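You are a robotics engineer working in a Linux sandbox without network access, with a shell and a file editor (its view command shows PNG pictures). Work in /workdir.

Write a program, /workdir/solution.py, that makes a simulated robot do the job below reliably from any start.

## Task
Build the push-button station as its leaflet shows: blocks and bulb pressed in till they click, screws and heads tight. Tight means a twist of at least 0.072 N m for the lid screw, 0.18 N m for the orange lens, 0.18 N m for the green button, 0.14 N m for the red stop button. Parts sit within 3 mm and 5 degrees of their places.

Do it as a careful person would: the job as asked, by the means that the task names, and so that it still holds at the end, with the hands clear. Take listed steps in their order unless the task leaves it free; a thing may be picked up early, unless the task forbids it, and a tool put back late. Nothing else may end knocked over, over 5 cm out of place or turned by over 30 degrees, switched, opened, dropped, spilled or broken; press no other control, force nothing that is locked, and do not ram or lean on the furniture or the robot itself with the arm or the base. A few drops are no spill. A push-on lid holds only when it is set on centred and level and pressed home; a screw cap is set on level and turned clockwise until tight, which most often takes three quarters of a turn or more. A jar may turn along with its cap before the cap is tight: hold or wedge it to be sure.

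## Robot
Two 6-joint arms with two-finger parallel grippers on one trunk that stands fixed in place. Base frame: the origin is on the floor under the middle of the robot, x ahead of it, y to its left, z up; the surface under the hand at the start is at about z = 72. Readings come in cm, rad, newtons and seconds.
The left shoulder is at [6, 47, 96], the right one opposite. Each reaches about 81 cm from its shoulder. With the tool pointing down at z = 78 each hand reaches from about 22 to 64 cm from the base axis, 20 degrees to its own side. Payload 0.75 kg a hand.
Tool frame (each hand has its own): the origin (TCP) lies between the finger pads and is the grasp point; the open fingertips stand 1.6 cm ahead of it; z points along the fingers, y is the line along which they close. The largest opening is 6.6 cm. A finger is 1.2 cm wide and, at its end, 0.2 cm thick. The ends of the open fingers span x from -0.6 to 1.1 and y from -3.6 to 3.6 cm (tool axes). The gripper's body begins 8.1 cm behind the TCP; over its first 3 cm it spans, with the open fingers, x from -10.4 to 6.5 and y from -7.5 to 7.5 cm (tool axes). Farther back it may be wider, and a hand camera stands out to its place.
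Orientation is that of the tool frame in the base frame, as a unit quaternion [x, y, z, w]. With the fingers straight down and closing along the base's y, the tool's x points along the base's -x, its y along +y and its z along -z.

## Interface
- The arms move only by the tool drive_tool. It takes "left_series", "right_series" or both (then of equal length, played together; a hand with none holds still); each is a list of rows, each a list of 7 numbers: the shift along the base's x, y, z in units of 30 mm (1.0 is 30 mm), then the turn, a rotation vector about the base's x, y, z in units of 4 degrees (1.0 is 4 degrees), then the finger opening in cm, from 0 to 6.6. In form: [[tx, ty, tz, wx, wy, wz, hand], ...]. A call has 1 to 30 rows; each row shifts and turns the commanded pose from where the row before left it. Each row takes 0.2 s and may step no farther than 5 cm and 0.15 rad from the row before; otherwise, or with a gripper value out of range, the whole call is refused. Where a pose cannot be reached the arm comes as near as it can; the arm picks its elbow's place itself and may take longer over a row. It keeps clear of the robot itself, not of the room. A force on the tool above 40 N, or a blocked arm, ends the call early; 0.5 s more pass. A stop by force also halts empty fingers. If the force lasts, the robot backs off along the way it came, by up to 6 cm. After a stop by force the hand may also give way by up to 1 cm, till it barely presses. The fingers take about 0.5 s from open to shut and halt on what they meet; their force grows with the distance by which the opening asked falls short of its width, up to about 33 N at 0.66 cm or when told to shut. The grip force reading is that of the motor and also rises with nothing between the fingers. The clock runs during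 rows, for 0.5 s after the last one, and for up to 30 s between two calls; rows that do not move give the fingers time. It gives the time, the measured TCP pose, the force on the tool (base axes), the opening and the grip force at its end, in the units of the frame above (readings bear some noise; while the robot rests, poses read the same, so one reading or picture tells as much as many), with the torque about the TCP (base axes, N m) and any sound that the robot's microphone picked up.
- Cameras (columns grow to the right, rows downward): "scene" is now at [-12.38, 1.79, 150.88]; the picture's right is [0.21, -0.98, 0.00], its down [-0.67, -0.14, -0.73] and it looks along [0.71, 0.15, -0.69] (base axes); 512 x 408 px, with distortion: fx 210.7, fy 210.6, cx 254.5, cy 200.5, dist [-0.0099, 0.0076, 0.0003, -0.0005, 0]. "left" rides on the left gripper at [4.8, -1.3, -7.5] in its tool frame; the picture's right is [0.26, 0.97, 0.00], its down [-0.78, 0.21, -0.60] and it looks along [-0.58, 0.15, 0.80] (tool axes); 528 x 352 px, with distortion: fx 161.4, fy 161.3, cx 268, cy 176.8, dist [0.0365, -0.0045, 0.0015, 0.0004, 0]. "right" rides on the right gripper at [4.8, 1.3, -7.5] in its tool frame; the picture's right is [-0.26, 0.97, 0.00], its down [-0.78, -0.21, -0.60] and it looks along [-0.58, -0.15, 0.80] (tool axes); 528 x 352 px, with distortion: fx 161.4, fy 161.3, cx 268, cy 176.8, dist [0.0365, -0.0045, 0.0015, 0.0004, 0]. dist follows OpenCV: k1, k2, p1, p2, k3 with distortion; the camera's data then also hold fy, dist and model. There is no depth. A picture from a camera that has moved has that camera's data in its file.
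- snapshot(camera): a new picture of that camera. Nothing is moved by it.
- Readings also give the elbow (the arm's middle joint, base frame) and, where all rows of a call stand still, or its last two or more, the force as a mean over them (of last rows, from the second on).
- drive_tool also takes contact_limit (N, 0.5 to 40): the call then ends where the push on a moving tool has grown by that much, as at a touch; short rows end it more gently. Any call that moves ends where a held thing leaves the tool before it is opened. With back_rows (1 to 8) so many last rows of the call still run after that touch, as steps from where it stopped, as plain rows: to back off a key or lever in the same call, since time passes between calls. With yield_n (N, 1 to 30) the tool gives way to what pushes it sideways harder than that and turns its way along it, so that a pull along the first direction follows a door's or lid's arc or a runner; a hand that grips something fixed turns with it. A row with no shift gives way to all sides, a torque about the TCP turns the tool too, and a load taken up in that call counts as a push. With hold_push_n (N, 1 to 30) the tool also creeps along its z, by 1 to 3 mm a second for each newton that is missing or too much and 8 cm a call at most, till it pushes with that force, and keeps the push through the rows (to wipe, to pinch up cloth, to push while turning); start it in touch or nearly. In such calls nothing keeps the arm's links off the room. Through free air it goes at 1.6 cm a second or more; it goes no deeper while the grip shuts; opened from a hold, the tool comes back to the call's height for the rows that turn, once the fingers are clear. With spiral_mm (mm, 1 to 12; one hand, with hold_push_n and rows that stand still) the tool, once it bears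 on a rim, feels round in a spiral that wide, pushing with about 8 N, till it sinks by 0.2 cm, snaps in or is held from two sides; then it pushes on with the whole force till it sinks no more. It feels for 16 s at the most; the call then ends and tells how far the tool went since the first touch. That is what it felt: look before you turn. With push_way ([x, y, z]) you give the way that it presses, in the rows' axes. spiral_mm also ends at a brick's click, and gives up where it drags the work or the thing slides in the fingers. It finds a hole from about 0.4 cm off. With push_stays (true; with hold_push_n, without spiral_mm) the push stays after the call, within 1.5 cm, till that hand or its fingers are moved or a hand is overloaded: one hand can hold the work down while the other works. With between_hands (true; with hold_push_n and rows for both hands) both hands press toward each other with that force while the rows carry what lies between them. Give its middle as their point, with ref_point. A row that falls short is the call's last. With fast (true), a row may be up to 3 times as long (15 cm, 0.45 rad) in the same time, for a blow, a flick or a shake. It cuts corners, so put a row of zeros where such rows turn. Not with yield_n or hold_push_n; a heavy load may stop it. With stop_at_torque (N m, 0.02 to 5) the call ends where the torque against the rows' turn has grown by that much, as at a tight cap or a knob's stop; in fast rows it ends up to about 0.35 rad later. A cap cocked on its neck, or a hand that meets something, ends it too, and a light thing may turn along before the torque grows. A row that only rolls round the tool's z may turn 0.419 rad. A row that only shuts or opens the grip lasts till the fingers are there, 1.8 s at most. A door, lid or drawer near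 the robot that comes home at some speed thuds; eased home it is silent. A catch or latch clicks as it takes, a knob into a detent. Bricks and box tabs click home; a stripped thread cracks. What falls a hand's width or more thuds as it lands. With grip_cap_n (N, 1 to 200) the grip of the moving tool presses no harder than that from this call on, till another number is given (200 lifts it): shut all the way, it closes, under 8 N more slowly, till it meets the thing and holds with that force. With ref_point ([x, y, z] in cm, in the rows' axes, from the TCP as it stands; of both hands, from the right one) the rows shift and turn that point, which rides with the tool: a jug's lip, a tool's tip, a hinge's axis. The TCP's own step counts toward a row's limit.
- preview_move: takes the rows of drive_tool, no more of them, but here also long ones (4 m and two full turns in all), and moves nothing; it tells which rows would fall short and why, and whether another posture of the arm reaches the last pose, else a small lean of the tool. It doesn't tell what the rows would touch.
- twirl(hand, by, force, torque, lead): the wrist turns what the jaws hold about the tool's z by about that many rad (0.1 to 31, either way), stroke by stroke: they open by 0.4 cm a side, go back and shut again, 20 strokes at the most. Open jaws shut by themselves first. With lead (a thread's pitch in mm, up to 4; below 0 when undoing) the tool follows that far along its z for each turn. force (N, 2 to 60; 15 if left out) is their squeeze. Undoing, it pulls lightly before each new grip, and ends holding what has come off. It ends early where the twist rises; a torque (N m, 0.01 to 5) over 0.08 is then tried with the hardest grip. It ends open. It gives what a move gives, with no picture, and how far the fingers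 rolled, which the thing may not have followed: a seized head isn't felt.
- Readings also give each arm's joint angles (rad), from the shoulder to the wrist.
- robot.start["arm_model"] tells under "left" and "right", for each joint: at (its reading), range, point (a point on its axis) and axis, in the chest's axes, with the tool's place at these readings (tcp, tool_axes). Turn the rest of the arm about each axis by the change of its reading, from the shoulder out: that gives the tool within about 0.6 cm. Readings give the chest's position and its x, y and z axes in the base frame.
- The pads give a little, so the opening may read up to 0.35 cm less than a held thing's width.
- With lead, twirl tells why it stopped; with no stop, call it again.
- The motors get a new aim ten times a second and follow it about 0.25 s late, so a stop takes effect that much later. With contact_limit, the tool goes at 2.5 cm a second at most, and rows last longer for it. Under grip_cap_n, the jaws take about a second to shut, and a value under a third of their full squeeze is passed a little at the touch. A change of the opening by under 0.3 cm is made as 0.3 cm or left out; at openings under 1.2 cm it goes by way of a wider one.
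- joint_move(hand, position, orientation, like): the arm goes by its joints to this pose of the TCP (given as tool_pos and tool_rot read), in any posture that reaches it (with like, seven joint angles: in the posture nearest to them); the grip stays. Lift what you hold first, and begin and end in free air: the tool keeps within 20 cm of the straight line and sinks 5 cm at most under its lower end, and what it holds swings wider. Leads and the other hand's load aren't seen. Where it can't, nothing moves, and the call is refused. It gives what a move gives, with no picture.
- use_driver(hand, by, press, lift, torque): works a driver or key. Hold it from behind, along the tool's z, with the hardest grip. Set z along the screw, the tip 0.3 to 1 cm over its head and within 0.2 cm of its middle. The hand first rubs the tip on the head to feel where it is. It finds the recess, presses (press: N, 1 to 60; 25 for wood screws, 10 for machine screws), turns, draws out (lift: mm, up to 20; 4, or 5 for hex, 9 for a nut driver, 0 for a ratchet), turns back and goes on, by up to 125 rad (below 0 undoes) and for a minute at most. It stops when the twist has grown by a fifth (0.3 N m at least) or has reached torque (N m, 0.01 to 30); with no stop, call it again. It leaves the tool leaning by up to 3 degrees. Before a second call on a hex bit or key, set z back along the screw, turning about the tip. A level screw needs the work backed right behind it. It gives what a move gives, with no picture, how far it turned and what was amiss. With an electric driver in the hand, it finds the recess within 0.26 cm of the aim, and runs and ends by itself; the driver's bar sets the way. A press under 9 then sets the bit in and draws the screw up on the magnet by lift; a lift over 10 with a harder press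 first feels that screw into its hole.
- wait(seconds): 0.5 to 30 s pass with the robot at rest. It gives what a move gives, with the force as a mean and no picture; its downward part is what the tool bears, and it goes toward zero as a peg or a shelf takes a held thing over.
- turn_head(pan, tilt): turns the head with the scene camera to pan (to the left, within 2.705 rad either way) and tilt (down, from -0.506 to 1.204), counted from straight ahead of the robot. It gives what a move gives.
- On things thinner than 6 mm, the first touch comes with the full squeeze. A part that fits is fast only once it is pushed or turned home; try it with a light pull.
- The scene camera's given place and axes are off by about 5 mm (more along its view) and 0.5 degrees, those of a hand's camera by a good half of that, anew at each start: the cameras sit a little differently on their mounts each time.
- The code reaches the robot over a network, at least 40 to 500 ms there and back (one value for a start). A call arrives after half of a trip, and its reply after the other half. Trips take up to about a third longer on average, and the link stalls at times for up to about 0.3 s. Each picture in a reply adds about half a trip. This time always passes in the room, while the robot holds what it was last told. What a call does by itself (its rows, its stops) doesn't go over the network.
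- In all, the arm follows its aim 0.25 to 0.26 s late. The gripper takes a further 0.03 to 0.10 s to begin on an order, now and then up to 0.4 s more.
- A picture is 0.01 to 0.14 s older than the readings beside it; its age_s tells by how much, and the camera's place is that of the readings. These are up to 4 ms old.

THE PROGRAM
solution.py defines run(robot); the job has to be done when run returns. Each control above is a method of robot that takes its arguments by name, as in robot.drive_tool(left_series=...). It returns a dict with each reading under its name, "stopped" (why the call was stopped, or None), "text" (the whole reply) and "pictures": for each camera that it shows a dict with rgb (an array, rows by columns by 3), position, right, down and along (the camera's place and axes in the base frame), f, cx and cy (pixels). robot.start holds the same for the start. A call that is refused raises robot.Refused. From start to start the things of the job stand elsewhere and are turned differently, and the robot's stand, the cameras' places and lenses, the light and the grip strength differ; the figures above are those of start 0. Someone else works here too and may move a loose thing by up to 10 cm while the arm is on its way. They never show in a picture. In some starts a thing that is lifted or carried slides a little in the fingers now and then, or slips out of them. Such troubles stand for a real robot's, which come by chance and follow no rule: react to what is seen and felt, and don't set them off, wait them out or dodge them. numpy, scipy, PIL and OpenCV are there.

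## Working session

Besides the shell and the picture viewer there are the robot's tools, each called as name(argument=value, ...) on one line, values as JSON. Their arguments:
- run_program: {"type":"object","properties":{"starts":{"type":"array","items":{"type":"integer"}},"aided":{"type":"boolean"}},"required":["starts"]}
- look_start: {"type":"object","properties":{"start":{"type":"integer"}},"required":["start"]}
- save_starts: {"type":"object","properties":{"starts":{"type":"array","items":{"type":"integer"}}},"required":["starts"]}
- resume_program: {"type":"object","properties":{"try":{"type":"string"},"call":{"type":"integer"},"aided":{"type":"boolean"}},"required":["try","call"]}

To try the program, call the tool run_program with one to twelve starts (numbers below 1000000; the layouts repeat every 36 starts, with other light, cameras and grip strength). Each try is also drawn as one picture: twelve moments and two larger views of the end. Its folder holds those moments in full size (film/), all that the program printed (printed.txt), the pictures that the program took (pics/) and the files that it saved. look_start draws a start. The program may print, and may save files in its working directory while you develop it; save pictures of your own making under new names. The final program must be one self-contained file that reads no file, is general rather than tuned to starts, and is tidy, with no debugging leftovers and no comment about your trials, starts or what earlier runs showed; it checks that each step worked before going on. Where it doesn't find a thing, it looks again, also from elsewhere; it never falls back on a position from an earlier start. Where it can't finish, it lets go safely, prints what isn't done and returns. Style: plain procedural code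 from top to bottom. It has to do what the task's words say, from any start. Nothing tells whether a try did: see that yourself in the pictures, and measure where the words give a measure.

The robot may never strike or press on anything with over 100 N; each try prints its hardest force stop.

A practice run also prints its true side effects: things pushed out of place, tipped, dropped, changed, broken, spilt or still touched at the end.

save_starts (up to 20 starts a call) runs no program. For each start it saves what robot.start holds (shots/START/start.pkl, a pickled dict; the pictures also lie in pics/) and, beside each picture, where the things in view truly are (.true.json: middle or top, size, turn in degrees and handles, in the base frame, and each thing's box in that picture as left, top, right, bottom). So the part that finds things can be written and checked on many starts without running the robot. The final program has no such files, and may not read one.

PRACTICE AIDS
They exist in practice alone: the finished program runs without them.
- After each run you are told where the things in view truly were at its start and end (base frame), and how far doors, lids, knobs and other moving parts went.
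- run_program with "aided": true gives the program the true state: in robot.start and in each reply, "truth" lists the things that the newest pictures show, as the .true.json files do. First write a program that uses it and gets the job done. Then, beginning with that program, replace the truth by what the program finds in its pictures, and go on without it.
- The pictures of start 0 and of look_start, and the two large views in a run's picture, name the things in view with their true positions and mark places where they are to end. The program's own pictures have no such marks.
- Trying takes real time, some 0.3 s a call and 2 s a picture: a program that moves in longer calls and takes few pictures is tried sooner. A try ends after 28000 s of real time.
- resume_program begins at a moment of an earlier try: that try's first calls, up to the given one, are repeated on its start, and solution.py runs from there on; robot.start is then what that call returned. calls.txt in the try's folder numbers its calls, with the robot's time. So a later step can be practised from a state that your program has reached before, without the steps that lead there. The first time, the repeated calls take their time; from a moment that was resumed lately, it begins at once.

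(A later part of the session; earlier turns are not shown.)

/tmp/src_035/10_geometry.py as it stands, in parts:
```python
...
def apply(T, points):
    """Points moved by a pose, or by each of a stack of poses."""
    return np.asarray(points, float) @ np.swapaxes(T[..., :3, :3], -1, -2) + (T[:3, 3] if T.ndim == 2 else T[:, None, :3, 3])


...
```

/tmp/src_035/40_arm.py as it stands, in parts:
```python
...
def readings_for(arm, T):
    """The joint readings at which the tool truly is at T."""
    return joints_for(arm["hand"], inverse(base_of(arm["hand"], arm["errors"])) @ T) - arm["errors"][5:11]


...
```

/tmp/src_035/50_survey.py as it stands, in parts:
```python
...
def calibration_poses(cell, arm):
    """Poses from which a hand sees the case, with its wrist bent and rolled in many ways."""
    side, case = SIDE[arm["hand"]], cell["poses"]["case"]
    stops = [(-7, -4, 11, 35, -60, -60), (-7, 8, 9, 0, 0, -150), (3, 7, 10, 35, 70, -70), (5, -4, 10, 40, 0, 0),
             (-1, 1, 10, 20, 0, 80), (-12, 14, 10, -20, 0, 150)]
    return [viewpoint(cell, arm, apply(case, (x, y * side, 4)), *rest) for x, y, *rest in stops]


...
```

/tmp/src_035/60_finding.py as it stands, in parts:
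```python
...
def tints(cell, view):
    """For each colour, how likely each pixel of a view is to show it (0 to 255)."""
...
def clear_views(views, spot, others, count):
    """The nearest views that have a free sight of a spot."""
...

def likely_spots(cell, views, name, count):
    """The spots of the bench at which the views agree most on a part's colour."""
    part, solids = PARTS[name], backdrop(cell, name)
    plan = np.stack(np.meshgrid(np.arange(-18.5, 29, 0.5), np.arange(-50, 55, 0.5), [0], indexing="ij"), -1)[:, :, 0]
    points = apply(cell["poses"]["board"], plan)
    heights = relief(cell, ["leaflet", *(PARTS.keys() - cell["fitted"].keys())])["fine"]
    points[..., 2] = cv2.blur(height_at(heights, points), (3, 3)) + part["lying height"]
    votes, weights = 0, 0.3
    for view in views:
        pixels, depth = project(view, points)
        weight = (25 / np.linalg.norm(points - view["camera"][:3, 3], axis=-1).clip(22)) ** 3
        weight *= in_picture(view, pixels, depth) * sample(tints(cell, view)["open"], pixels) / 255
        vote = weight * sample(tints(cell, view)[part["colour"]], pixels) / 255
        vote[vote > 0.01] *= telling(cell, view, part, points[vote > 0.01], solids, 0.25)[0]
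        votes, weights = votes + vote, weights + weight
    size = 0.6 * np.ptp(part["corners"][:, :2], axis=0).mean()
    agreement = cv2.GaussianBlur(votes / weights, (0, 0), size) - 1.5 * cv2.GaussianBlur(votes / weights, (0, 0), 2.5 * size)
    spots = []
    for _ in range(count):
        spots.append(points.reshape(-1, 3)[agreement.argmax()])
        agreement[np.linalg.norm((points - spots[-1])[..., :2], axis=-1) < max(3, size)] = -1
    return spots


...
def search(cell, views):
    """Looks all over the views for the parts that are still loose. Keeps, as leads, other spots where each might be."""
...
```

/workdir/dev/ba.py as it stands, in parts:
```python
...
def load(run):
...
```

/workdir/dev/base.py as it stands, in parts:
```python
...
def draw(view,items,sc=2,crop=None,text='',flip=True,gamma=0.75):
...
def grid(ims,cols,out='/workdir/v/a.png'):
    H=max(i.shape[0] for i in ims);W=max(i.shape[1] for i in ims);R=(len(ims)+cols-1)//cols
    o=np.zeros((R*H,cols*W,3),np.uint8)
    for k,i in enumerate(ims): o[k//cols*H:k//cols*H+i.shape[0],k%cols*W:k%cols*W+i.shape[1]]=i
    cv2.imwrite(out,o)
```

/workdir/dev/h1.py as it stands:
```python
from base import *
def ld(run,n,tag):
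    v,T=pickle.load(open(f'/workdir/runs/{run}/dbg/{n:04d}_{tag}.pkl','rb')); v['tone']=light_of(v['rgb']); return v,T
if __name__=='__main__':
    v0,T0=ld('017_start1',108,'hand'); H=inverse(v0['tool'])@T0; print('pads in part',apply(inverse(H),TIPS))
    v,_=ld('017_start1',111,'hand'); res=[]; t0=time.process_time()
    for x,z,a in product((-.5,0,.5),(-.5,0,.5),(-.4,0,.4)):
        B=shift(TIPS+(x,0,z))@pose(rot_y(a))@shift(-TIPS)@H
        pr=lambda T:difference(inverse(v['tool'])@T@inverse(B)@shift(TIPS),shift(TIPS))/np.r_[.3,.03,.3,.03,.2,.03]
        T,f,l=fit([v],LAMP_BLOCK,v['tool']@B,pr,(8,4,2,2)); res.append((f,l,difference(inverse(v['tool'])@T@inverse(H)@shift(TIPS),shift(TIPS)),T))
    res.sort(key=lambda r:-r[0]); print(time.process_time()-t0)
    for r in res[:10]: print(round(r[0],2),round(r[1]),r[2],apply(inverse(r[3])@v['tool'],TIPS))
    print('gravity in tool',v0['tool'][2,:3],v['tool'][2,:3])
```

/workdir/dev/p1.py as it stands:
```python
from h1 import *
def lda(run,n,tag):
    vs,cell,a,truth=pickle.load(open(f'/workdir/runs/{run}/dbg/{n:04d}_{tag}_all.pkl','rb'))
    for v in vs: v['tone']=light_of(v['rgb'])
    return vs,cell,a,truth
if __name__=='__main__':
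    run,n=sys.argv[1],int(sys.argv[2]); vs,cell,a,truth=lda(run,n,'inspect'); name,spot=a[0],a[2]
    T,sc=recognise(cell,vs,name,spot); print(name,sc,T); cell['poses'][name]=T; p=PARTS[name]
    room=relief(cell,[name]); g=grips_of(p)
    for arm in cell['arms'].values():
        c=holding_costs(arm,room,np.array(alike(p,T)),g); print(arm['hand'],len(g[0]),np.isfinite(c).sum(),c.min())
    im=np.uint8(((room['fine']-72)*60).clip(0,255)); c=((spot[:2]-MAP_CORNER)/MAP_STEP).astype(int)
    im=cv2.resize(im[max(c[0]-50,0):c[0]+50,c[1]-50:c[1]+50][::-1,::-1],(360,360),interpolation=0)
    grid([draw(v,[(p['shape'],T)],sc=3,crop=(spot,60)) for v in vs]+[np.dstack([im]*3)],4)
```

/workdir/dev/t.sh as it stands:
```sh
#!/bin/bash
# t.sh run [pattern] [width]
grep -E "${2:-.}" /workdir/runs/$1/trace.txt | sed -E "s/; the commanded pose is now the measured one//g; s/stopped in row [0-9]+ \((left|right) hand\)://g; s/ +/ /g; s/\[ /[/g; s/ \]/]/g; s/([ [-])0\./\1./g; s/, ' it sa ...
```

```bash
cd /workdir && dev/t.sh 035_start29 "^\[(2[89]|[3-7][0-9])[0-9] " 130 | grep -v " station " | head -120
```

```text
[284 548s] inspect right screw .422 [42.137 -22.034 74.913]
[284 548s] PLAN right screw right True .33 .86 [-. . -1.] [. . -1.]
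[286 552s] hover .681 [.002 .01 -.004 -. -. .]
[294 564s] grip .81 .86 [-.036 .065 -.005 .003 -.002 -.003]
[296 566s] hand .924 [-.005 -.001 .001 .027 -.056 -.] .81
[298 568s] hand .95 [-.173 -.11 .523 -.018 -.035 .001] .81
[300 571s] hand .962 [-.007 -.022 -. -.005 . -.001] .81
[302 574s] hand .958 [-.01 -.008 -.001 -.006 .005 -.001] .81
[305 582s] aligned right screw 0 [-.03 -.034 3.813 -.001 .002 -.002]
[308 584s] lower .428 [-.06 -.062 3.192 -.003 .002 -.002] [.8 -.2 .3]
[311 587s] stirred 2.745 [.153 .21 2.745] [2.2 2.7 9.8]
[312 588s] stirred 2.73 [-.159 -.117 2.73] [2.2 1.8 7.9]
[314 590s] stirred 2.733 [-.19 -.153 2.733] [2.1 .9 5.7]
[316 592s] stirred 2.731 [-.236 -.211 2.731] [-1. -2.3 4.8]
[318 594s] stirred 2.737 [-.214 -.183 2.737] [-2. -2.2 6.6]
[320 595s] stirred 2.722 [.127 .155 2.722] [-1.7 -1.6 5.2]
[323 598s] stirred 2.686 [.22 .269 2.686] [-.3 -1.4 5.9]
[326 602s] hand .936 [-.05 -.012 -.046 -.007 .094 -.003] .78
[328 605s] hand .959 [-. .022 .007 .005 .007 -.] .78
[335 622s] aligned right screw 1 [-.017 .016 3.731 -.004 -.001 .001]
[339 626s] lower .463 [-.071 -.024 3.157 -.005 -.001 .001] [.6 .2 .9]
[342 628s] stirred 2.722 [.083 .147 2.722] [1.2 2.3 8.7]
[343 629s] stirred 2.726 [-.012 .044 2.726] [2.4 3.1 7.7]
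[344 630s] stirred 2.706 [-.207 -.22 2.706] [1.6 2.1 6.3]
[346 632s] stirred 2.691 [-.276 -.465 2.691] [-2.5 -1.8 4.9]
[348 634s] stirred 2.691 [-.142 -.323 2.691] [-2.3 -2.3 4.8]
[351 637s] stirred 2.679 [.243 .073 2.679] [-1.1 -1.3 5.]
[352 638s] stirred 2.671 [.261 .088 2.671] [-.6 -.8 5.4]
[355 641s] hand .643 [-.011 -.01 -.005 .013 -.078 .004] .78
[357 645s] hand .725 [.019 -.008 .012 .019 -.13 .005] .78
[361 655s] aligned right screw 2 [.006 -.013 3.86 . . .001]
[364 658s] lower .372 [-.044 .081 3.248 . .001 .] [-.3 -.2 .5]
[368 662s] stirred 2.552 [-.026 .083 2.552] [2.3 2.9 10.3]
[369 662s] stirred 2.563 [-.162 -.063 2.563] [2.5 3. 6.6]
[370 663s] stirred 2.577 [-.217 -.135 2.577] [2.8 2.7 6.9]
[372 665s] stirred 2.602 [-.352 -.242 2.602] [-1.5 -1.8 5.4]
[374 667s] stirred 2.542 [-.203 -.084 2.542] [-1.5 -2. 4.9]
[376 669s] stirred 2.459 [-.043 .062 2.459] [-1.6 -1.2 4.4]
[379 672s] stirred 2.402 [.114 .237 2.402] [-.5 -.5 4.3]
[382 675s] hand .739 [-.249 .04 -.263 -.026 .419 .003] .78
[384 678s] hand .929 [-.069 -.058 -.033 -.028 -.015 .012] .78
[386 682s] hand .973 [-.323 -.061 .606 -.003 .066 .012] .78
[391 695s] aligned right screw 3 [-.019 -.095 3.838 . -.003 .006]
[394 697s] lower .356 [-.021 -.105 3.264 -.001 -.003 .006] [.1 .1 .8]
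[398 701s] stirred 2.475 [.241 .149 2.475] [1. 2.1 8.6]
[399 702s] stirred 2.424 [-.1 -.317 2.424] [1.2 1.2 6.4]
[400 703s] stirred 2.353 [-.255 -.55 2.353] [-.4 -.3 5.5]
[402 705s] stirred 2.357 [-.058 -.196 2.357] [-1.9 -2.6 4.6]
[404 707s] stirred 2.365 [-.259 .021 2.365] [-2.1 -2.7 5.2]
[406 708s] stirred 2.367 [-.123 .295 2.367] [-2.5 -2.7 5.2]
[408 710s] stirred 2.384 [-.046 .344 2.384] [-2.4 -1.7 6.5]
[411 714s] hand .962 [-.186 -.075 .525 -.017 -.081 .024] .78
[413 716s] hand .953 [.003 -.025 .011 -.005 -.003 .012] .78
[415 720s] hand .971 [.044 .011 -.002 -.002 -.001 -.005] .78
[417 726s] aligned right screw 4 [.076 .021 3.835 -.001 -.001 .01]
[420 728s] lower .399 [.026 -.029 3.221 -.003 -. .01] [.3 .4 1.6]
[425 733s] stirred 1.908 [.209 .11 1.908] [-.2 2.4 7.7]
[426 734s] stirred 1.867 [.04 -.123 1.867] [.8 2.5 6.2]
[428 736s] stirred 1.806 [-.201 -.447 1.806] [.9 1.6 6.1]
[430 737s] stirred 1.787 [-.195 -.437 1.787] [-2.6 -2.5 6.3]
[432 739s] stirred 1.827 [.041 -.035 1.827] [-1.4 -3.8 7.2]
[434 741s] stirred 1.832 [.039 -.031 1.832] [-1.3 -2. 5.3]
[436 743s] stirred 1.844 [.152 .248 1.844] [-1.2 -3.2 6.6]
[439 746s] hand .943 [-.074 -.007 -.03 .034 .034 -.008] .81
[442 752s] hand .928 [-.021 -.011 -.007 -.005 .019 .001] .81
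[444 758s] aligned right screw 5 [-.069 .037 3.798 -.001 -.001 -.002]
[447 761s] lower .549 [-.096 .004 3.071 -.003 . -.001] [.4 -.1 .9]
[452 765s] stirred 1.94 [.141 .247 1.94] [1.5 2.8 8.]
[453 766s] stirred 1.86 [-.155 -.108 1.86] [1.6 1.6 6.9]
[454 767s] stirred 1.84 [-.29 -.261 1.84] [.8 1.4 4.3]
[457 770s] stirred 1.839 [-.231 -.162 1.839] [-2.4 -3.7 6.3]
[459 772s] stirred 1.822 [-.221 -.149 1.822] [-1.8 -1.9 5.4]
[461 774s] stirred 1.86 [.143 .197 1.86] [-2.6 -1.7 7.7]
[463 775s] stirred 1.854 [.238 .238 1.854] [-1.4 -1. 7.1]
[466 779s] hand .947 [-.043 -.016 -.042 -.023 .018 .012] .78
[469 785s] hand .949 [-.025 -.015 -.026 -.006 .018 .001] .78
[476 802s] aligned right screw 6 [.066 -.066 3.927 . -. .007]
[479 805s] lower .365 [.131 .004 3.255 .001 -.001 .005] [.3 -.2 .3]
[484 809s] stirred 1.955 [.305 .057 1.955] [1.6 .9 7.3]
[485 810s] stirred 1.874 [.002 -.182 1.874] [2.2 1.6 5.3]
[487 812s] stirred 1.826 [-.143 -.315 1.826] [.4 .5 4.1]
[489 814s] stirred 1.808 [-.156 -.337 1.808] [-2.3 -3.9 5.9]
[491 816s] stirred 1.851 [-.131 -.124 1.851] [-.8 -3.7 7.6]
[492 816s] stirred 1.826 [-.131 -.015 1.826] [-2. -3.4 4.1]
[494 818s] stirred 1.836 [.017 .227 1.836] [-1.5 -2.5 4.8]
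[497 822s] hand .885 [.007 .011 .025 .05 -.067 -.01] .78
[500 828s] hand .887 [.083 .03 .039 .006 -.01 -.004] .78
[503 836s] aligned right screw 7 [-.011 .144 3.778 .002 -.003 -.004]
[506 838s] lower .352 [-.099 .104 3.268 .001 -.003 -.005] [. -1.3 2.3]
[511 843s] stirred 1.768 [.11 .259 1.768] [3. 1.6 8.2]
[512 844s] stirred 1.749 [-.117 .003 1.749] [1. 1.6 7.3]
[513 845s] stirred 1.714 [-.237 -.107 1.714] [1.2 1.1 5.9]
[515 847s] stirred 1.662 [-.452 -.357 1.662] [-2.5 -3.6 5.6]
[518 849s] stirred 1.69 [-.25 -.098 1.69] [-2.4 -3. 6.]
[519 850s] stirred 1.695 [.049 .045 1.695] [-2.4 -2.5 5.]
[521 852s] stirred 1.706 [.12 .122 1.706] [-2.6 -2. 4.1]
[524 856s] hand .96 [-.029 -.022 .005 -.039 -.037 .009] .78
[527 862s] hand .918 [-.086 -.02 -.089 -.01 .026 .003] .78
[530 870s] aligned right screw 8 [-.059 -.055 3.852 .001 -.005 -.]
[532 872s] lower .344 [-.073 -.146 3.276 -.001 -.004 -.002] [.7 -.2 .5]
[537 876s] stirred 1.709 [.08 .041 1.709] [.1 .7 5.6]
[538 877s] stirred 1.702 [.076 .022 1.702] [1.8 1.7 5.7]
[540 879s] stirred 1.633 [-.17 -.255 1.633] [1.5 1. 4.3]
[543 882s] stirred 1.658 [-.051 -.043 1.658] [-1.1 -2.2 7.1]
[546 885s] stirred 1.671 [.074 .162 1.671] [. -.5 7.2]
[547 886s] stirred 1.671 [.086 .175 1.671] [.3 1.1 7.]
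[548 887s] stirred 1.66 [.045 .145 1.66] [2.1 1.5 5.7]
[551 890s] hand .938 [-.005 .027 -.002 .038 -.033 -.016] .78
[554 896s] hand .94 [.027 .001 .045 . .002 .006] .78
[559 909s] aligned right screw 9 [.126 .043 3.792 -.004 . -.002]
[563 912s] lower .487 [.022 .003 3.133 -.003 . -.003] [-.2 .4 1.1]
[568 917s] stirred 1.556 [.226 .128 1.556] [1. .9 8.1]
[569 918s] stirred 1.499 [-.015 -.105 1.499] [1.2 .5 6.8]
[571 919s] stirred 1.397 [-.312 -.399 1.397] [.9 .5 4.2]
[574 922s] stirred 1.414 [-.27 -.211 1.414] [-2.8 -3.8 8.6]
[576 924s] stirred 1.295 [-.189 -.032 1.295] [-1.1 -3.5 5.4]
[579 927s] stirred 1.292 [.03 .23 1.292] [-2.2 -3. 6.4]
[581 928s] stirred 1.295 [.047 .248 1.295] [-1.2 -3. 6.4]
[582 931s] SETBACK the right screw did not go in
[584 932s] hand .382 [-.042 .049 .69 -.014 -.511 -.002] .62
```

```bash
cd /workdir && dev/t.sh 035_start15 "seton|pressed|turned|swung|SETBACK" 175 | sed -E 's/np.float64//g' | head -100
```

```text
[439 810s] swung [-.97 -.39 5.67] [.081 .12 -.255 -.006 .005 -.003]
[454 838s] seton [.047 -.039 .356] [.6 -.6 4.8] [.228 .115 17.007]
[455 840s] pressed [.225 .016 .308] [.5 1.2 11.6]
[458 849s] turned right screw .101 inf .03 [1.9 .4 10.3] [.155 .037 .13] [(77.9, 57.0)]
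[471 876s] seton [.079 -.022 .273] [-.7 .3 5.4] [.195 .088 16.94]
[472 877s] pressed [.252 .065 .269] [.2 .4 9.6]
[475 887s] turned right screw .101 inf .06 [.8 -.4 12.2] [.153 .04 .198] [(77.9, 123.0)]
[488 913s] seton [.099 .143 .358] [1.3 .1 8.4] [.138 .137 16.997]
[489 914s] pressed [.212 .205 .36] [1.4 .3 11.7]
[492 924s] turned right screw .101 inf .01 [1.8 .3 8.4] [.473 .226 .323] [(77.9, 41.0)]
[506 951s] seton [.127 -.05 .136] [-.2 -1.3 4.5] [-.064 .138 16.967]
[507 953s] pressed [.375 .048 .147] [-.2 1.1 11.]
[510 963s] turned right screw .101 inf .06 [-2.3 -1.3 8.5] [-.085 -.252 -.034] [(77.8, 145.0)]
[525 993s] seton [.121 .039 .142] [-.8 -.1 2.3] [.268 .203 16.926]
[526 995s] pressed [.235 .027 .068] [.5 .3 11.6]
[529 1006s] turned right screw .101 inf .05 [1.5 .4 9.9] [.076 -.009 -.082] [(77.7, 235.0)]
[543 1033s] seton [-.001 -.036 .053] [.6 -.5 4.5] [.41 .156 16.871]
[544 1035s] pressed [.145 .021 .053] [.5 -.5 9.7]
[547 1048s] turned right screw .101 5.349 -.06 [.1 -.8 3.2] [.129 .108 -.105] [(77.7, -16.0)]
[563 1076s] seton [.021 .011 .005] [.3 -.4 5.3] [.286 .034 16.827]
[564 1077s] pressed [.031 .014 .006] [-1. -1.7 13.1]
[566 1081s] turned right screw .13 .697 -.05 [1.2 .3 4.7] [.07 .033 -.083] [(77.7, -19.0)]
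[578 1103s] seton [.103 -.039 .366] [3.3 3.7 1.6] [.311 .129 16.859]
[579 1105s] pressed [.097 -.046 .353] [.7 1.5 3.4]
[582 1117s] turned left screw .101 inf .02 [. 2.1 3.] [-.592 .066 -.157] [(78.0, 15.0)]
[593 1140s] seton [.03 .05 .413] [2.8 3.3 2.1] [.457 .004 16.819]
[594 1141s] pressed [-.015 .005 .404] [.3 .5 3.9]
[597 1153s] turned left screw .101 inf -.02 [1. 2.6 2.1] [-.577 .193 -.114] [(78.0, 14.0)]
[608 1176s] seton [.004 -.059 .395] [2.5 3.2 1.4] [.654 -.051 16.821]
[609 1177s] pressed [-.004 -.043 .374] [-.2 .5 4.8]
[612 1189s] turned left screw .101 inf .01 [.4 -.1 3.] [.065 -.138 .247] [(78.0, 257.0)]
[625 1216s] seton [.008 -.018 .298] [2.8 3.9 2.4] [.876 -.071 16.829]
[626 1217s] pressed [.035 -.001 .304] [1.8 2.9 4.7]
[629 1229s] turned left screw .101 inf .05 [1.9 3.2 5.5] [.067 .039 .19] [(78.0, 160.0)]
[641 1253s] seton [.074 -.033 .28] [2.5 3. 3.] [1.001 -.032 16.807]
[642 1254s] pressed [.063 -.019 .284] [1.9 1.9 4.6]
[645 1265s] turned left screw .101 inf .08 [.5 2.3 5.8] [.155 .101 .144] [(77.9, 257.0)]
[658 1290s] seton [.041 .005 .234] [3. 1.8 3.3] [1.106 -.081 16.819]
[659 1291s] pressed [.056 .005 .239] [3.2 1.1 6.2]
[662 1303s] turned left screw .101 inf .05 [4. 4.3 6.1] [.168 .213 .223] [(77.9, 154.0)]
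[674 1325s] swung [-1.83 -1.02 7.46] [.138 -.011 -.057 . -.004 .016]
[687 1350s] seton [.029 -.013 .202] [2.7 4. 1.3] [-.131 .163 16.753]
[688 1351s] pressed [.055 -.01 .218] [-.9 -.2 4.9]
[691 1362s] turned left screw .101 inf .03 [-2.6 -3. -1.] [-.127 -.244 .291] [(77.8, -23.0)]
[705 1391s] seton [.08 -.01 .17] [2.9 3.5 2.3] [.038 .323 16.761]
[706 1392s] pressed [.047 -.031 .172] [1.9 1.4 5.]
[709 1404s] turned left screw .101 inf .05 [-.3 . 2.8] [.022 -.329 .051] [(77.8, 168.0)]
[722 1428s] seton [.043 .004 .117] [2.5 3.3 3.3] [.467 .222 16.758]
[723 1430s] pressed [.057 .032 .107] [. .6 3.4]
[726 1442s] turned left screw .101 inf .04 [2.2 1.1 3.9] [.142 -.03 -.029] [(77.7, 258.0)]
[739 1468s] seton [-.017 .025 .158] [2.6 3.5 .7] [.528 .121 16.753]
[740 1470s] pressed [.021 -.024 .118] [1.2 1. 4.2]
[743 1480s] turned left screw .101 inf .1 [2.1 3.4 4.1] [-.652 -.054 -.126] [(77.7, 255.0)]
[744 1481s] SETBACK the left screw did not get tight
[755 1502s] swung [-.63 .6 3.26] [-.295 .157 -.172 -.024 .011 .014]
[768 1524s] swung [.8 1.24 7.59] [-.359 .372 -.099 -.027 -.009 .027]
[809 1600s] swung [-2.17 -1.77 3.97] [.01 -.131 -.264 -.009 .008 .033]
[821 1617s] swung [-.8 -.27 5.36] [-.006 .216 -.058 -.002 .003 .03]
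[836 1642s] seton [.19 .017 -.01] [1.2 -.1 5.9] [-.149 .034 17.029]
[837 1644s] pressed [.319 .092 -.025] [1.3 .3 12.]
[839 1646s] turned right screw .101 .791 -.06 [-.1 .2 2.9] [.318 -.175 -.119] [(77.7, -27.0)]
[855 1670s] seton [.016 .087 .15] [-1.5 -1. 6.8] [-.56 .015 16.898]
[856 1672s] pressed [.062 .12 .117] [-2. -1.2 14.3]
[858 1675s] turned right screw .13 .847 -.05 [.9 1. 3.4] [.254 .17 .029] [(77.7, -31.0)]
[872 1700s] seton [.074 -.045 .047] [2.6 3.7 .6] [-.326 .202 16.988]
[873 1701s] pressed [-.024 -.166 .049] [-1.3 .1 1.]
[876 1713s] turned left screw .101 inf .06 [-1.8 -.8 -.3] [.033 -.2 .132] [(77.7, 51.0)]
[891 1743s] seton [.042 -.088 .047] [1.7 2.6 2.] [-.184 .379 16.995]
[892 1744s] pressed [.093 -.068 .034] [2. 2.1 5.6]
[894 1751s] turned left screw .101 3.614 -.04 [.4 1.4 3.3] [-.017 .094 -.097] [(77.7, 7.0)]
[906 1770s] seton [-.117 .136 .105] [3.4 4.2 2.3] [-.368 .316 16.914]
[907 1772s] pressed [-.114 .13 .099] [2.5 3. 8.4]
[909 1774s] turned left screw .13 .593 -.06 [.9 -1.6 3.6] [-.055 .046 .009] [(77.7, -1.0)]
[920 1796s] swung [-.7 .39 4.39] [-.222 .071 -.208 .002 .007 .001]
[932 1813s] swung [-.31 -.2 8.81] [-.006 .171 -.095 -.002 -.002 .005]
[943 1828s] swung [-.13 .07 8.68] [.219 -.018 -.007 -.006 -.007 -.001]
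```

```bash
cd /workdir && cat > dev/d1.py <<'EOF'
import sys,re,numpy as np
np.set_printoptions(precision=2,suppress=True)
for run in sys.argv[1:]:
    print('==',run); prev={}
    for l in open(f'/workdir/runs/{run}/trace.txt'):
        vs=[np.array(m.split(),float) for m in re.findall(r'\[([-\d\. e]+)\]',l.split(']',1)[1])]
        if ' seton ' in l: so=vs
        elif ' pressed ' in l: pr=vs
        elif ' swung ' in l: print('   swing')
        elif 'SETBACK' in l: print(l.strip())
        elif ' turned ' in l and 'screw' in l:
            w=l.split(); m=re.search(r'\(([\d.]+), (-?[\d.]+)\)',l); z,y=(float(m[1]),float(m[2])) if m else (0,0)
            d=(prev.get(w[3],0)-y+15)%360-15; prev[w[3]]=y
            print(w[0][1:],w[3][0],'on',so[0],'tip',so[2],'pr',pr[0][:2],'F%.0f'%pr[1][2],'end',vs[1],'F%.0f'%vs[0][2],'stop',w[6],'z',z,'turn %.0f'%d)
EOF
python dev/d1.py 035_start9 034_start34 | sed -E 's/ +/ /g; s/\[ /[/g; s/ \]/]/g; s/([ [-])0\./\1./g'
```

```text
== 035_start9
 swing
 swing
500 r on [.04 .04 .73] tip [.23 .08 17.07] pr [.1 .05] F13 end [.13 -.07 .18] F10 stop inf z 78.0 turn 292
519 r on [.05 -.03 .36] tip [.31 .06 17.07] pr [.1 -.08] F9 end [.09 -.06 .11] F6 stop inf z 77.9 turn 276
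537 r on [.13 .05 .35] tip [.46 .05 17.08] pr [.1 -.11] F9 end [.09 -.21 .03] F8 stop inf z 77.8 turn 271
557 r on [.04 -.12 .13] tip [.66 -.01 17.06] pr [.04 -.12] F6 end [.05 -.17 -.01] F10 stop inf z 77.8 turn 270
572 r on [.08 .09 .7] tip [.79 -.05 17.06] pr [-.04 -.12] F2 end [.15 .05 -.06] F4 stop inf z 77.7 turn 261
595 r on [.12 .19 .23] tip [.81 -.08 17.07] pr [.21 .2] F13 end [.04 -.07 -.09] F5 stop 2.837 z 77.7 turn 114
613 r on [-.01 .06 .01] tip [.76 -.09 17.06] pr [.01 .09] F15 end [.05 .01 -.09] F5 stop 1.297 z 77.7 turn 3
637 l on [.02 -.04 .39] tip [.78 -.05 17.05] pr [.02 -.08] F7 end [.09 -.07 .26] F5 stop inf z 78.0 turn 98
658 l on [.05 . .35] tip [.91 -.08 17.04] pr [.07 -.02] F6 end [-.69 -.12 -.11] F3 stop inf z 78.0 turn 0
677 l on [.08 .07 .37] tip [1.21 -.11 17.04] pr [.1 .02] F8 end [.06 -.1 .2] F8 stop inf z 77.9 turn 273
 swing
705 l on [.07 -.04 .29] tip [.27 .04 17.05] pr [.07 -.04] F6 end [.14 .05 .16] F5 stop inf z 77.9 turn 267
720 l on [.04 -.06 .21] tip [.4 .02 17.06] pr [.05 -.04] F4 end [-.59 .05 -.12] F4 stop inf z 77.9 turn 2
740 l on [.05 .03 .26] tip [.68 -.06 17.07] pr [.05 .] F6 end [.09 .04 .13] F4 stop inf z 77.8 turn 96
757 l on [.02 -.01 .23] tip [.81 -.12 17.05] pr [.07 .06] F6 end [.02 -.09 .19] F4 stop inf z 77.8 turn 95
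775 l on [.02 -.04 .19] tip [.89 -.14 17.05] pr [.01 -.05] F1 end [.04 -.08 .18] F7 stop inf z 77.8 turn 115
794 l on [. .03 .19] tip [.99 -.12 17.05] pr [-.02 -.04] F4 end [-.59 .03 -.14] F4 stop inf z 77.8 turn 33
814 l on [.01 -.05 .18] tip [1.47 -.15 17.03] pr [.03 -.01] F6 end [.14 .07 .02] F6 stop inf z 77.7 turn 290
[815 1521s] SETBACK the left screw did not get tight
 swing
 swing
 swing
 swing
 swing
920 r on [.07 .13 .87] tip [.53 .27 16.88] pr [-.16 -.19] F0 end [-.65 -.38 -.17] F1 stop inf z 77.7 turn -1
942 r on [.19 .01 .03] tip [.71 .17 16.86] pr [.32 .09] F12 end [.19 -.26 -.08] F4 stop 1.426 z 77.7 turn 11
962 r on [.07 .15 .19] tip [.49 .16 16.84] pr [.09 .16] F17 end [-.11 .02 -.13] F4 stop 1.53 z 77.7 turn 4
982 l on [.11 .02 .1] tip [.55 .11 16.84] pr [.12 .03] F4 end [-.59 .01 -.15] F5 stop inf z 77.7 turn 0
995 l on [-.02 .03 .73] tip [.86 .05 16.82] pr [-.1 -.16] F0 end [-.62 .06 -.14] F1 stop inf z 77.7 turn 0
1014 l on [.11 .04 .12] tip [1.2 .02 16.8] pr [.09 .01] F4 end [-.48 -.07 -.13] F6 stop inf z 77.7 turn 16
 swing
 swing
1054 l on [.07 -.02 .11] tip [.07 -.04 16.71] pr [.05 -.02] F6 end [.04 .14 -.02] F4 stop inf z 77.7 turn 74
1071 l on [-.04 -.02 .3] tip [.05 -.02 16.71] pr [.04 -.05] F3 end [.01 -.17 .06] F-0 stop inf z 77.7 turn 41
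1094 l on [.09 .04 .07] tip [.18 -.05 16.72] pr [.07 .04] F1 end [.08 . -.02] F2 stop .59 z 77.7 turn 33
1112 l on [.08 .03 .2] tip [.06 .01 16.73] pr [-.07 -.1] F8 end [-.11 -.25 -.06] F-0 stop .677 z 77.7 turn 8
 swing
 swing
== 034_start34
 swing
 swing
889 r on [.36 .18 .3] tip [.27 -.2 15.93] pr [.4 .22] F17 end [.14 .32 .07] F15 stop inf z 77.9 turn 302
905 r on [.41 .18 .21] tip [1.12 .14 15.89] pr [.56 .28] F19 end [.6 -.4 -.05] F18 stop inf z 77.9 turn 300
 swing
 swing
946 r on [.32 .16 .33] tip [-.23 -.19 15.58] pr [.44 .21] F16 end [-.33 .12 -.08] F9 stop inf z 77.8 turn 323
961 r on [.21 .07 .03] tip [.67 .21 15.52] pr [.37 .15] F17 end [.35 .04 -.12] F15 stop inf z 77.7 turn 312
978 r on [.15 .07 -.47] tip [.88 .15 15.79] pr [.15 .06] F14 end [.26 -.1 -.54] F5 stop 3.861 z 0 turn 203
995 r on [.07 .45 -.28] tip [1.18 -.11 15.26] pr [.03 .61] F17 end [.51 .03 -.38] F17 stop inf z 77.7 turn 10
 swing
 swing
1037 r on [.56 .26 -.06] tip [.34 -.14 15.07] pr [.6 .29] F16 end [.59 -.25 -.18] F4 stop .761 z 77.7 turn 13
1053 r on [.28 .1 -.07] tip [-.22 -.16 14.97] pr [.38 .16] F19 end [.5 -.14 -.14] F4 stop .855 z 77.7 turn 2
1067 l on [.02 .01 .21] tip [-.3 .34 14.88] pr [-.03 -.05] F8 end [-.22 -.3 .12] F3 stop inf z 77.9 turn 192
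1082 l on [.05 -.03 .17] tip [.37 .49 14.92] pr [.01 -.01] F6 end [.03 -.37 -.04] F1 stop inf z 77.9 turn 271
1097 l on [.05 .01 -.02] tip [.85 .38 15.24] pr [.07 .05] F8 end [-.22 -.22 -.13] F8 stop inf z 77.8 turn 200
 swing
 swing
1138 l on [-.02 -.02 .15] tip [.18 .08 14.7] pr [-.06 -.05] F5 end [-.07 .18 -.1] F8 stop inf z 77.8 turn 250
1153 l on [.04 -.04 .04] tip [.75 .26 14.65] pr [.01 -.08] F5 end [.14 -.23 -.17] F1 stop inf z 77.7 turn 268
1166 l on [.02 -.03 .23] tip [1.09 -.05 14.53] pr [.01 .] F7 end [-.29 -.51 -.3] F6 stop inf z 77.7 turn 1
 swing
 swing
1207 l on [.04 .04 .] tip [.24 .16 14.28] pr [.05 .05] F11 end [-.04 .02 -.13] F5 stop 3.394 z 77.7 turn 145
1222 l on [-.04 .05 .05] tip [.08 .15 14.23] pr [-.1 .05] F8 end [-.02 .06 -.09] F5 stop .329 z 77.7 turn 7
 swing
```

```bash
cd /workdir && dev/t.sh 035_start12 "berth|inspect|PLAN|SETBACK|survey|grip " 150 | head -50; grep -E "^(45[5-7]) " runs/035_start22/calls.txt | cut -c1-300; grep -E "^(71[5-9]) " runs/035_start17/calls.txt | cut -c1-200
```

```text
[66 143s] survey .791
[72 173s] inspect lid .741 [44.072 -5.12 74.794]
[72 173s] PLAN lid right True .654 2.18 [.643 -.005 -.766] [.643 -.002 -.766]
[83 192s] grip 2.05 2.18 [.298 .163 .064 .006 -.013 .003]
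[166 355s] survey .773
[166 355s] berth [-8.3 -12. .] ['red stop button', 'green button', 'white plate']
[172 377s] inspect red stop button .76 [35.204 -15.907 74.323]
[172 377s] PLAN red stop button right True .0 3.76 [-. .001 -1.] [-. . -1.]
[181 394s] grip 3.61 3.76 [.047 .086 .047 .005 -.004 -.003]
[200 425s] inspect green button .668 [36.58 -23.748 73.764]
[200 425s] PLAN green button right True .025 3.0 [.001 -. -1.] [-. . -1.]
[209 443s] grip 2.85 3.0 [-.072 -.014 -.067 .001 -.002 -.001]
[225 476s] inspect white plate 0 [44.812 8.717 73.103]
[286 605s] survey .775
[292 630s] inspect white plate .151 [42.008 -.983 73.682]
[292 630s] SETBACK the white plate was not found
[355 764s] survey .772
[355 764s] berth [-8.3 -12. .] ['white plate']
[361 789s] inspect white plate .198 [42.028 -.963 73.567]
[422 920s] survey .779
[428 947s] inspect white plate .187 [42.054 -.946 73.643]
[428 947s] SETBACK there is no way to take the white plate to its place
[491 1084s] survey .779
[551 1222s] survey .786
[551 1222s] berth [-8.3 -12. .] ['white plate']
[557 1249s] inspect white plate .18 [41.96 -1.042 73.334]
[618 1380s] survey .787
[624 1407s] inspect white plate .244 [41.715 -.887 73.641]
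[624 1407s] SETBACK there is no way to take the white plate to its place
455 791.5 s drive_tool
456 791.6 s snapshot
457 796.6 s drive_tool
715 1107.6 s drive_tool
716 1107.7 s snapshot
717 1112.1 s drive_tool
718 1113.2 s drive_tool
719 1114.0 s drive_tool
```

```bash
cd /workdir/dev && cat > s10.py <<'EOF'
from p1 import *
import base
run,n=sys.argv[1],int(sys.argv[2]); vs,cell,a,truth=lda(run,n,'survey'); names=sys.argv[3].split(',')
rec=base.recognise
def spy(cell,views,name,spot):
    T,s=rec(cell,views,name,spot)
    if name in names: print(name,spot.round(1),round(s,2),None if T is None else T[2,:3].round(1))
    return T,s
base.recognise=spy
search(cell,vs)
spot=np.array([60.6,25,73.3]); 
grid([draw(v,[],sc=4,crop=(spot,40)) for v in clear_views(vs,spot,[],4)],4)
EOF
python s10.py 035_start12 66 "white plate,white lamp block"; python s10.py 035_start12 166 "white plate,white lamp block"
```

```text
white lamp block [44.6  8.4 73.9] 0.65 [ 0.  1. -0.]
white plate [ 53.  -13.1  76.8] 0 None
white plate [53.1  2.9 76.8] 0.02 [-0.2  0.  -1. ]
white plate [53.5 -7.6 75.6] 0 None
white plate [53.1 -1.1 76.4] 0.09 [-0.1 -0.  -1. ]
white plate [74.1 -3.2 72.5] 0.19 [ 0.8  0.  -0.5]
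white plate [53.1 -4.6 76.4] 0 None
white plate [44.5  8.3 73.4] 0.21 [-0.2 -0.  -1. ]
white plate [58.  -7.2 79.7] 0 None
white plate [39.  13.4 73.4] 0 None
white plate [58.  -3.7 79.7] 0 None
white plate [ 52.4 -14.2  74.6] 0 None
white plate [ 51.9 -42.7  72.8] 0 None
```

View /workdir/v/a.png

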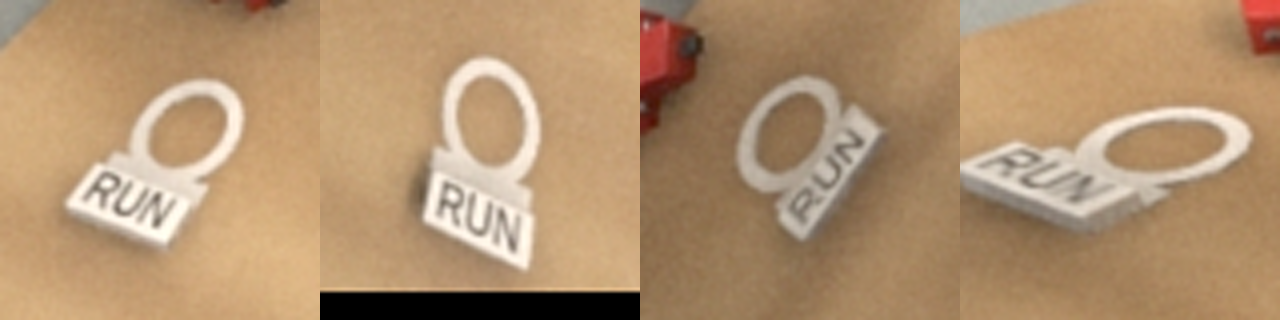

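```bash
cd /workdir/dev && cat > s11.py <<'EOF'
from p1 import *
run,n=sys.argv[1],int(sys.argv[2]); vs,cell,a,truth=lda(run,n,'survey')
search(cell,vs)
for k,T in cell['poses'].items(): print(k,T[:3,3].round(1),end='; ')
print()
spot=np.array([60.6,25,73.3]); ims=[]
for v in clear_views(vs,spot,[],4):
    t=tints(cell,v); ims.append(draw({**v,'rgb':np.dstack([t['cream'],t['white'],t['wood']])},[],sc=3,crop=(spot,40)))
grid(ims,4)
EOF
python s11.py 035_start12 66
```

```text
board [51.6 -5.1 72.9]; leaflet [ 76.6 -17.5  72. ]; case [55.6 -5.1 72.9]; screwdriver [ 60.8 -19.4  73.5]; lid [44.1 -5.1 72.9]; green switch block [69.8 20.2 73.4]; red switch block [68.4 27.5 73.8]; white lamp block [45.8  9.4 73.7]; red stop button [ 35.3 -15.9  72.9]; right screw [ 52.6 -21.9  72.9]; left screw [ 52.6 -26.3  72.9]; orange lens [ 37.8 -36.2  72.9]; green button [ 36.7 -23.7  72.9]; bulb [39.6 13.6 73.5]; black plate [40.8 21.4 72.9]; white plate [72.6 -1.2 76.4]; red plate [61.1 36.9 72. ]; 
```

View /workdir/v/a.png

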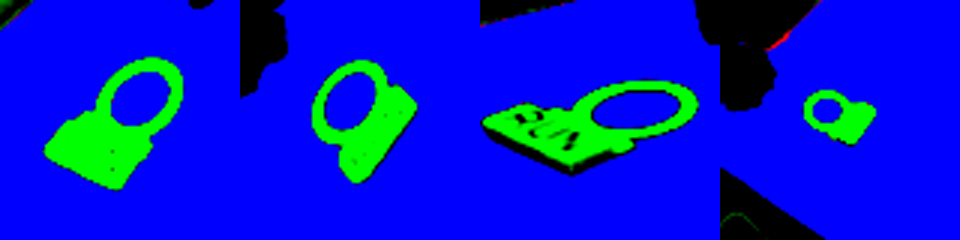

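```bash
cd /workdir/dev && cat > s12.py <<'EOF'
from p1 import *
import inspect as I, base
src=open('/workdir/src/60_finding.py').read(); i=src.index('def likely_spots'); j=src.index('    spots = []',i)
exec(src[i:j].replace('likely_spots','amap')+'    return votes/weights,agreement,points\n')
run,n,name=sys.argv[1],int(sys.argv[2]),sys.argv[3]; vs,cell,a,truth=lda(run,n,'survey')
search(cell,vs); cell['poses'].pop(name,None)
v,ag,pts=amap(cell,vs,name,7); print(ag.max())
grid([cv2.resize(np.dstack([np.uint8((x[::-1,::-1]).clip(0,1)*255)]*3),None,fx=3,fy=3) for x in (v,ag/ag.max())],2)
EOF
python s12.py 035_start12 66 "white plate"
```

```text
0.14998699644400448
```

View /workdir/v/a.png

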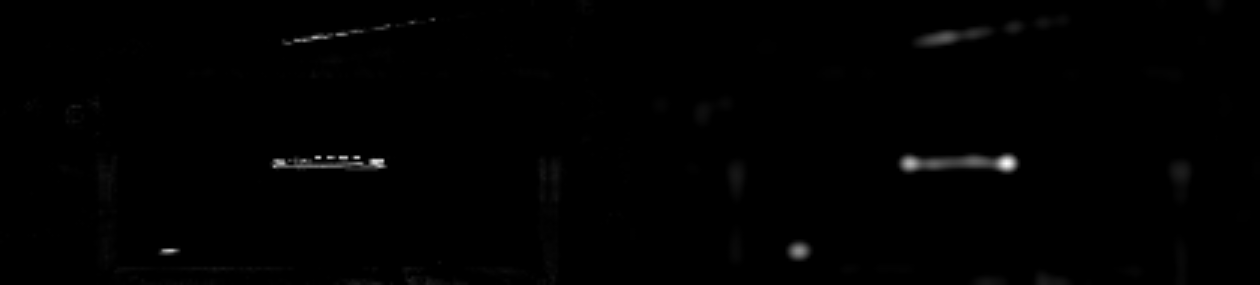

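```bash
cd /workdir/dev && python - <<'EOF'
from p1 import *
vs,cell,a,truth=lda('035_start12',66,'survey')
np.set_printoptions(precision=5)
B=cell['poses']['board']; print(B[2], apply(B,(9,30,0)))
# which survey pose was out of reach
for run,n in (('035_start22',397),('035_start17',656),('035_start29',710)):
    cell=pickle.load(open(f'/workdir/runs/{run}/ck/{n}.pkl','rb')); arm=cell['arms']['right']
    np.set_printoptions(precision=2)
    print(run)
    for T in calibration_poses(cell,arm): print(T[:3,3],readings_for(arm,T))
EOF
sed -n '/^42[0-9] /,/^458 /p' ../runs/035_start22/calls.txt | awk '{printf "%s:%s ",$1,substr($4,1,1)}'; echo; sed -n '/^68[0-9] /,/^718 /p' ../runs/035_start17/calls.txt | awk '{printf "%s:%s ",$1,substr($4,1,1)}'
```

```text
[ 0.00111 -0.00001  1.      72.90683] [60.60721 24.86395 72.91663]
035_start22
[ 33.31 -14.22  85.91] [0.59 0.38 1.9  0.8  0.93 0.11]
[ 30.63 -20.63  85.9 ] [0.81 0.21 2.02 0.02 0.9  2.56]
[ 35.72 -16.44  85.09] [ 1.06  0.44  1.82 -0.7   1.03  1.99]
[ 37.98 -13.07  84.56] [ 0.8   0.29  2.16  0.92 -0.02 -0.95]
[ 34.19 -16.04  86.3 ] [ 0.82  0.2   2.07  0.02  0.51 -1.45]
[ 28.14 -24.28  86.3 ] [ 0.78  0.29  1.92  0.02  1.26 -2.67]
035_start17
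[ 30.09 -10.25  85.91] [0.75 0.41 1.84 0.76 0.92 0.14]
[ 26.59 -17.01  85.9 ] [ 0.99  0.22  2.   -0.01  0.89  2.58]
[ 31.37 -13.61  85.09] [ 1.22  0.44  1.83 -0.73  1.01  2.01]
[ 34.64 -10.08  84.56] [ 0.93  0.3   2.14 -1.67 -0.03  1.61]
[ 30.59 -12.78  86.3 ] [ 0.97  0.21  2.05 -0.02  0.5  -1.43]
[ 23.46 -20.15  86.3 ] [ 1.01  0.31  1.9  -0.01  1.25 -2.66]
035_start29
[29.83 -9.71 85.91] [0.75 0.43 1.81 0.75 0.97 0.14]
[ 26.25 -16.51  85.9 ] [ 0.99  0.23  1.97 -0.01  0.94  2.55]
[ 31.   -13.2   85.09] [ 1.21  0.44  1.82 -0.73  1.05  1.99]
[34.37 -9.64 84.56] [ 0.93  0.31  2.12  0.7   0.01 -0.77]
[ 30.29 -12.32  86.3 ] [ 0.96  0.22  2.02 -0.    0.55 -1.46]
[ 23.05 -19.61  86.3 ] [ 1.02  0.32  1.87 -0.01  1.3  -2.68]
420:s 421:d 422:s 423:d 424:s 425:d 426:s 427:d 428:s 429:d 430:s 431:d 432:s 433:d 434:d 435:d 436:s 437:d 438:s 439:d 440:s 441:d 442:s 443:d 444:s 445:d 446:s 447:d 448:s 449:d 450:s 451:d 452:s 453:d 454:s 455:d 456:s 457:d 458:d 
680:s 681:d 682:s 683:d 684:s 685:d 686:s 687:d 688:s 689:d 690:s 691:d 692:s 693:d 694:d 695:d 696:s 697:d 698:s 699:d 700:s 701:d 702:s 703:d 704:s 705:d 706:s 707:d 708:s 709:d 710:s 711:d 712:s 713:d 714:s 715:d 716:s 717:d 718:d 
```

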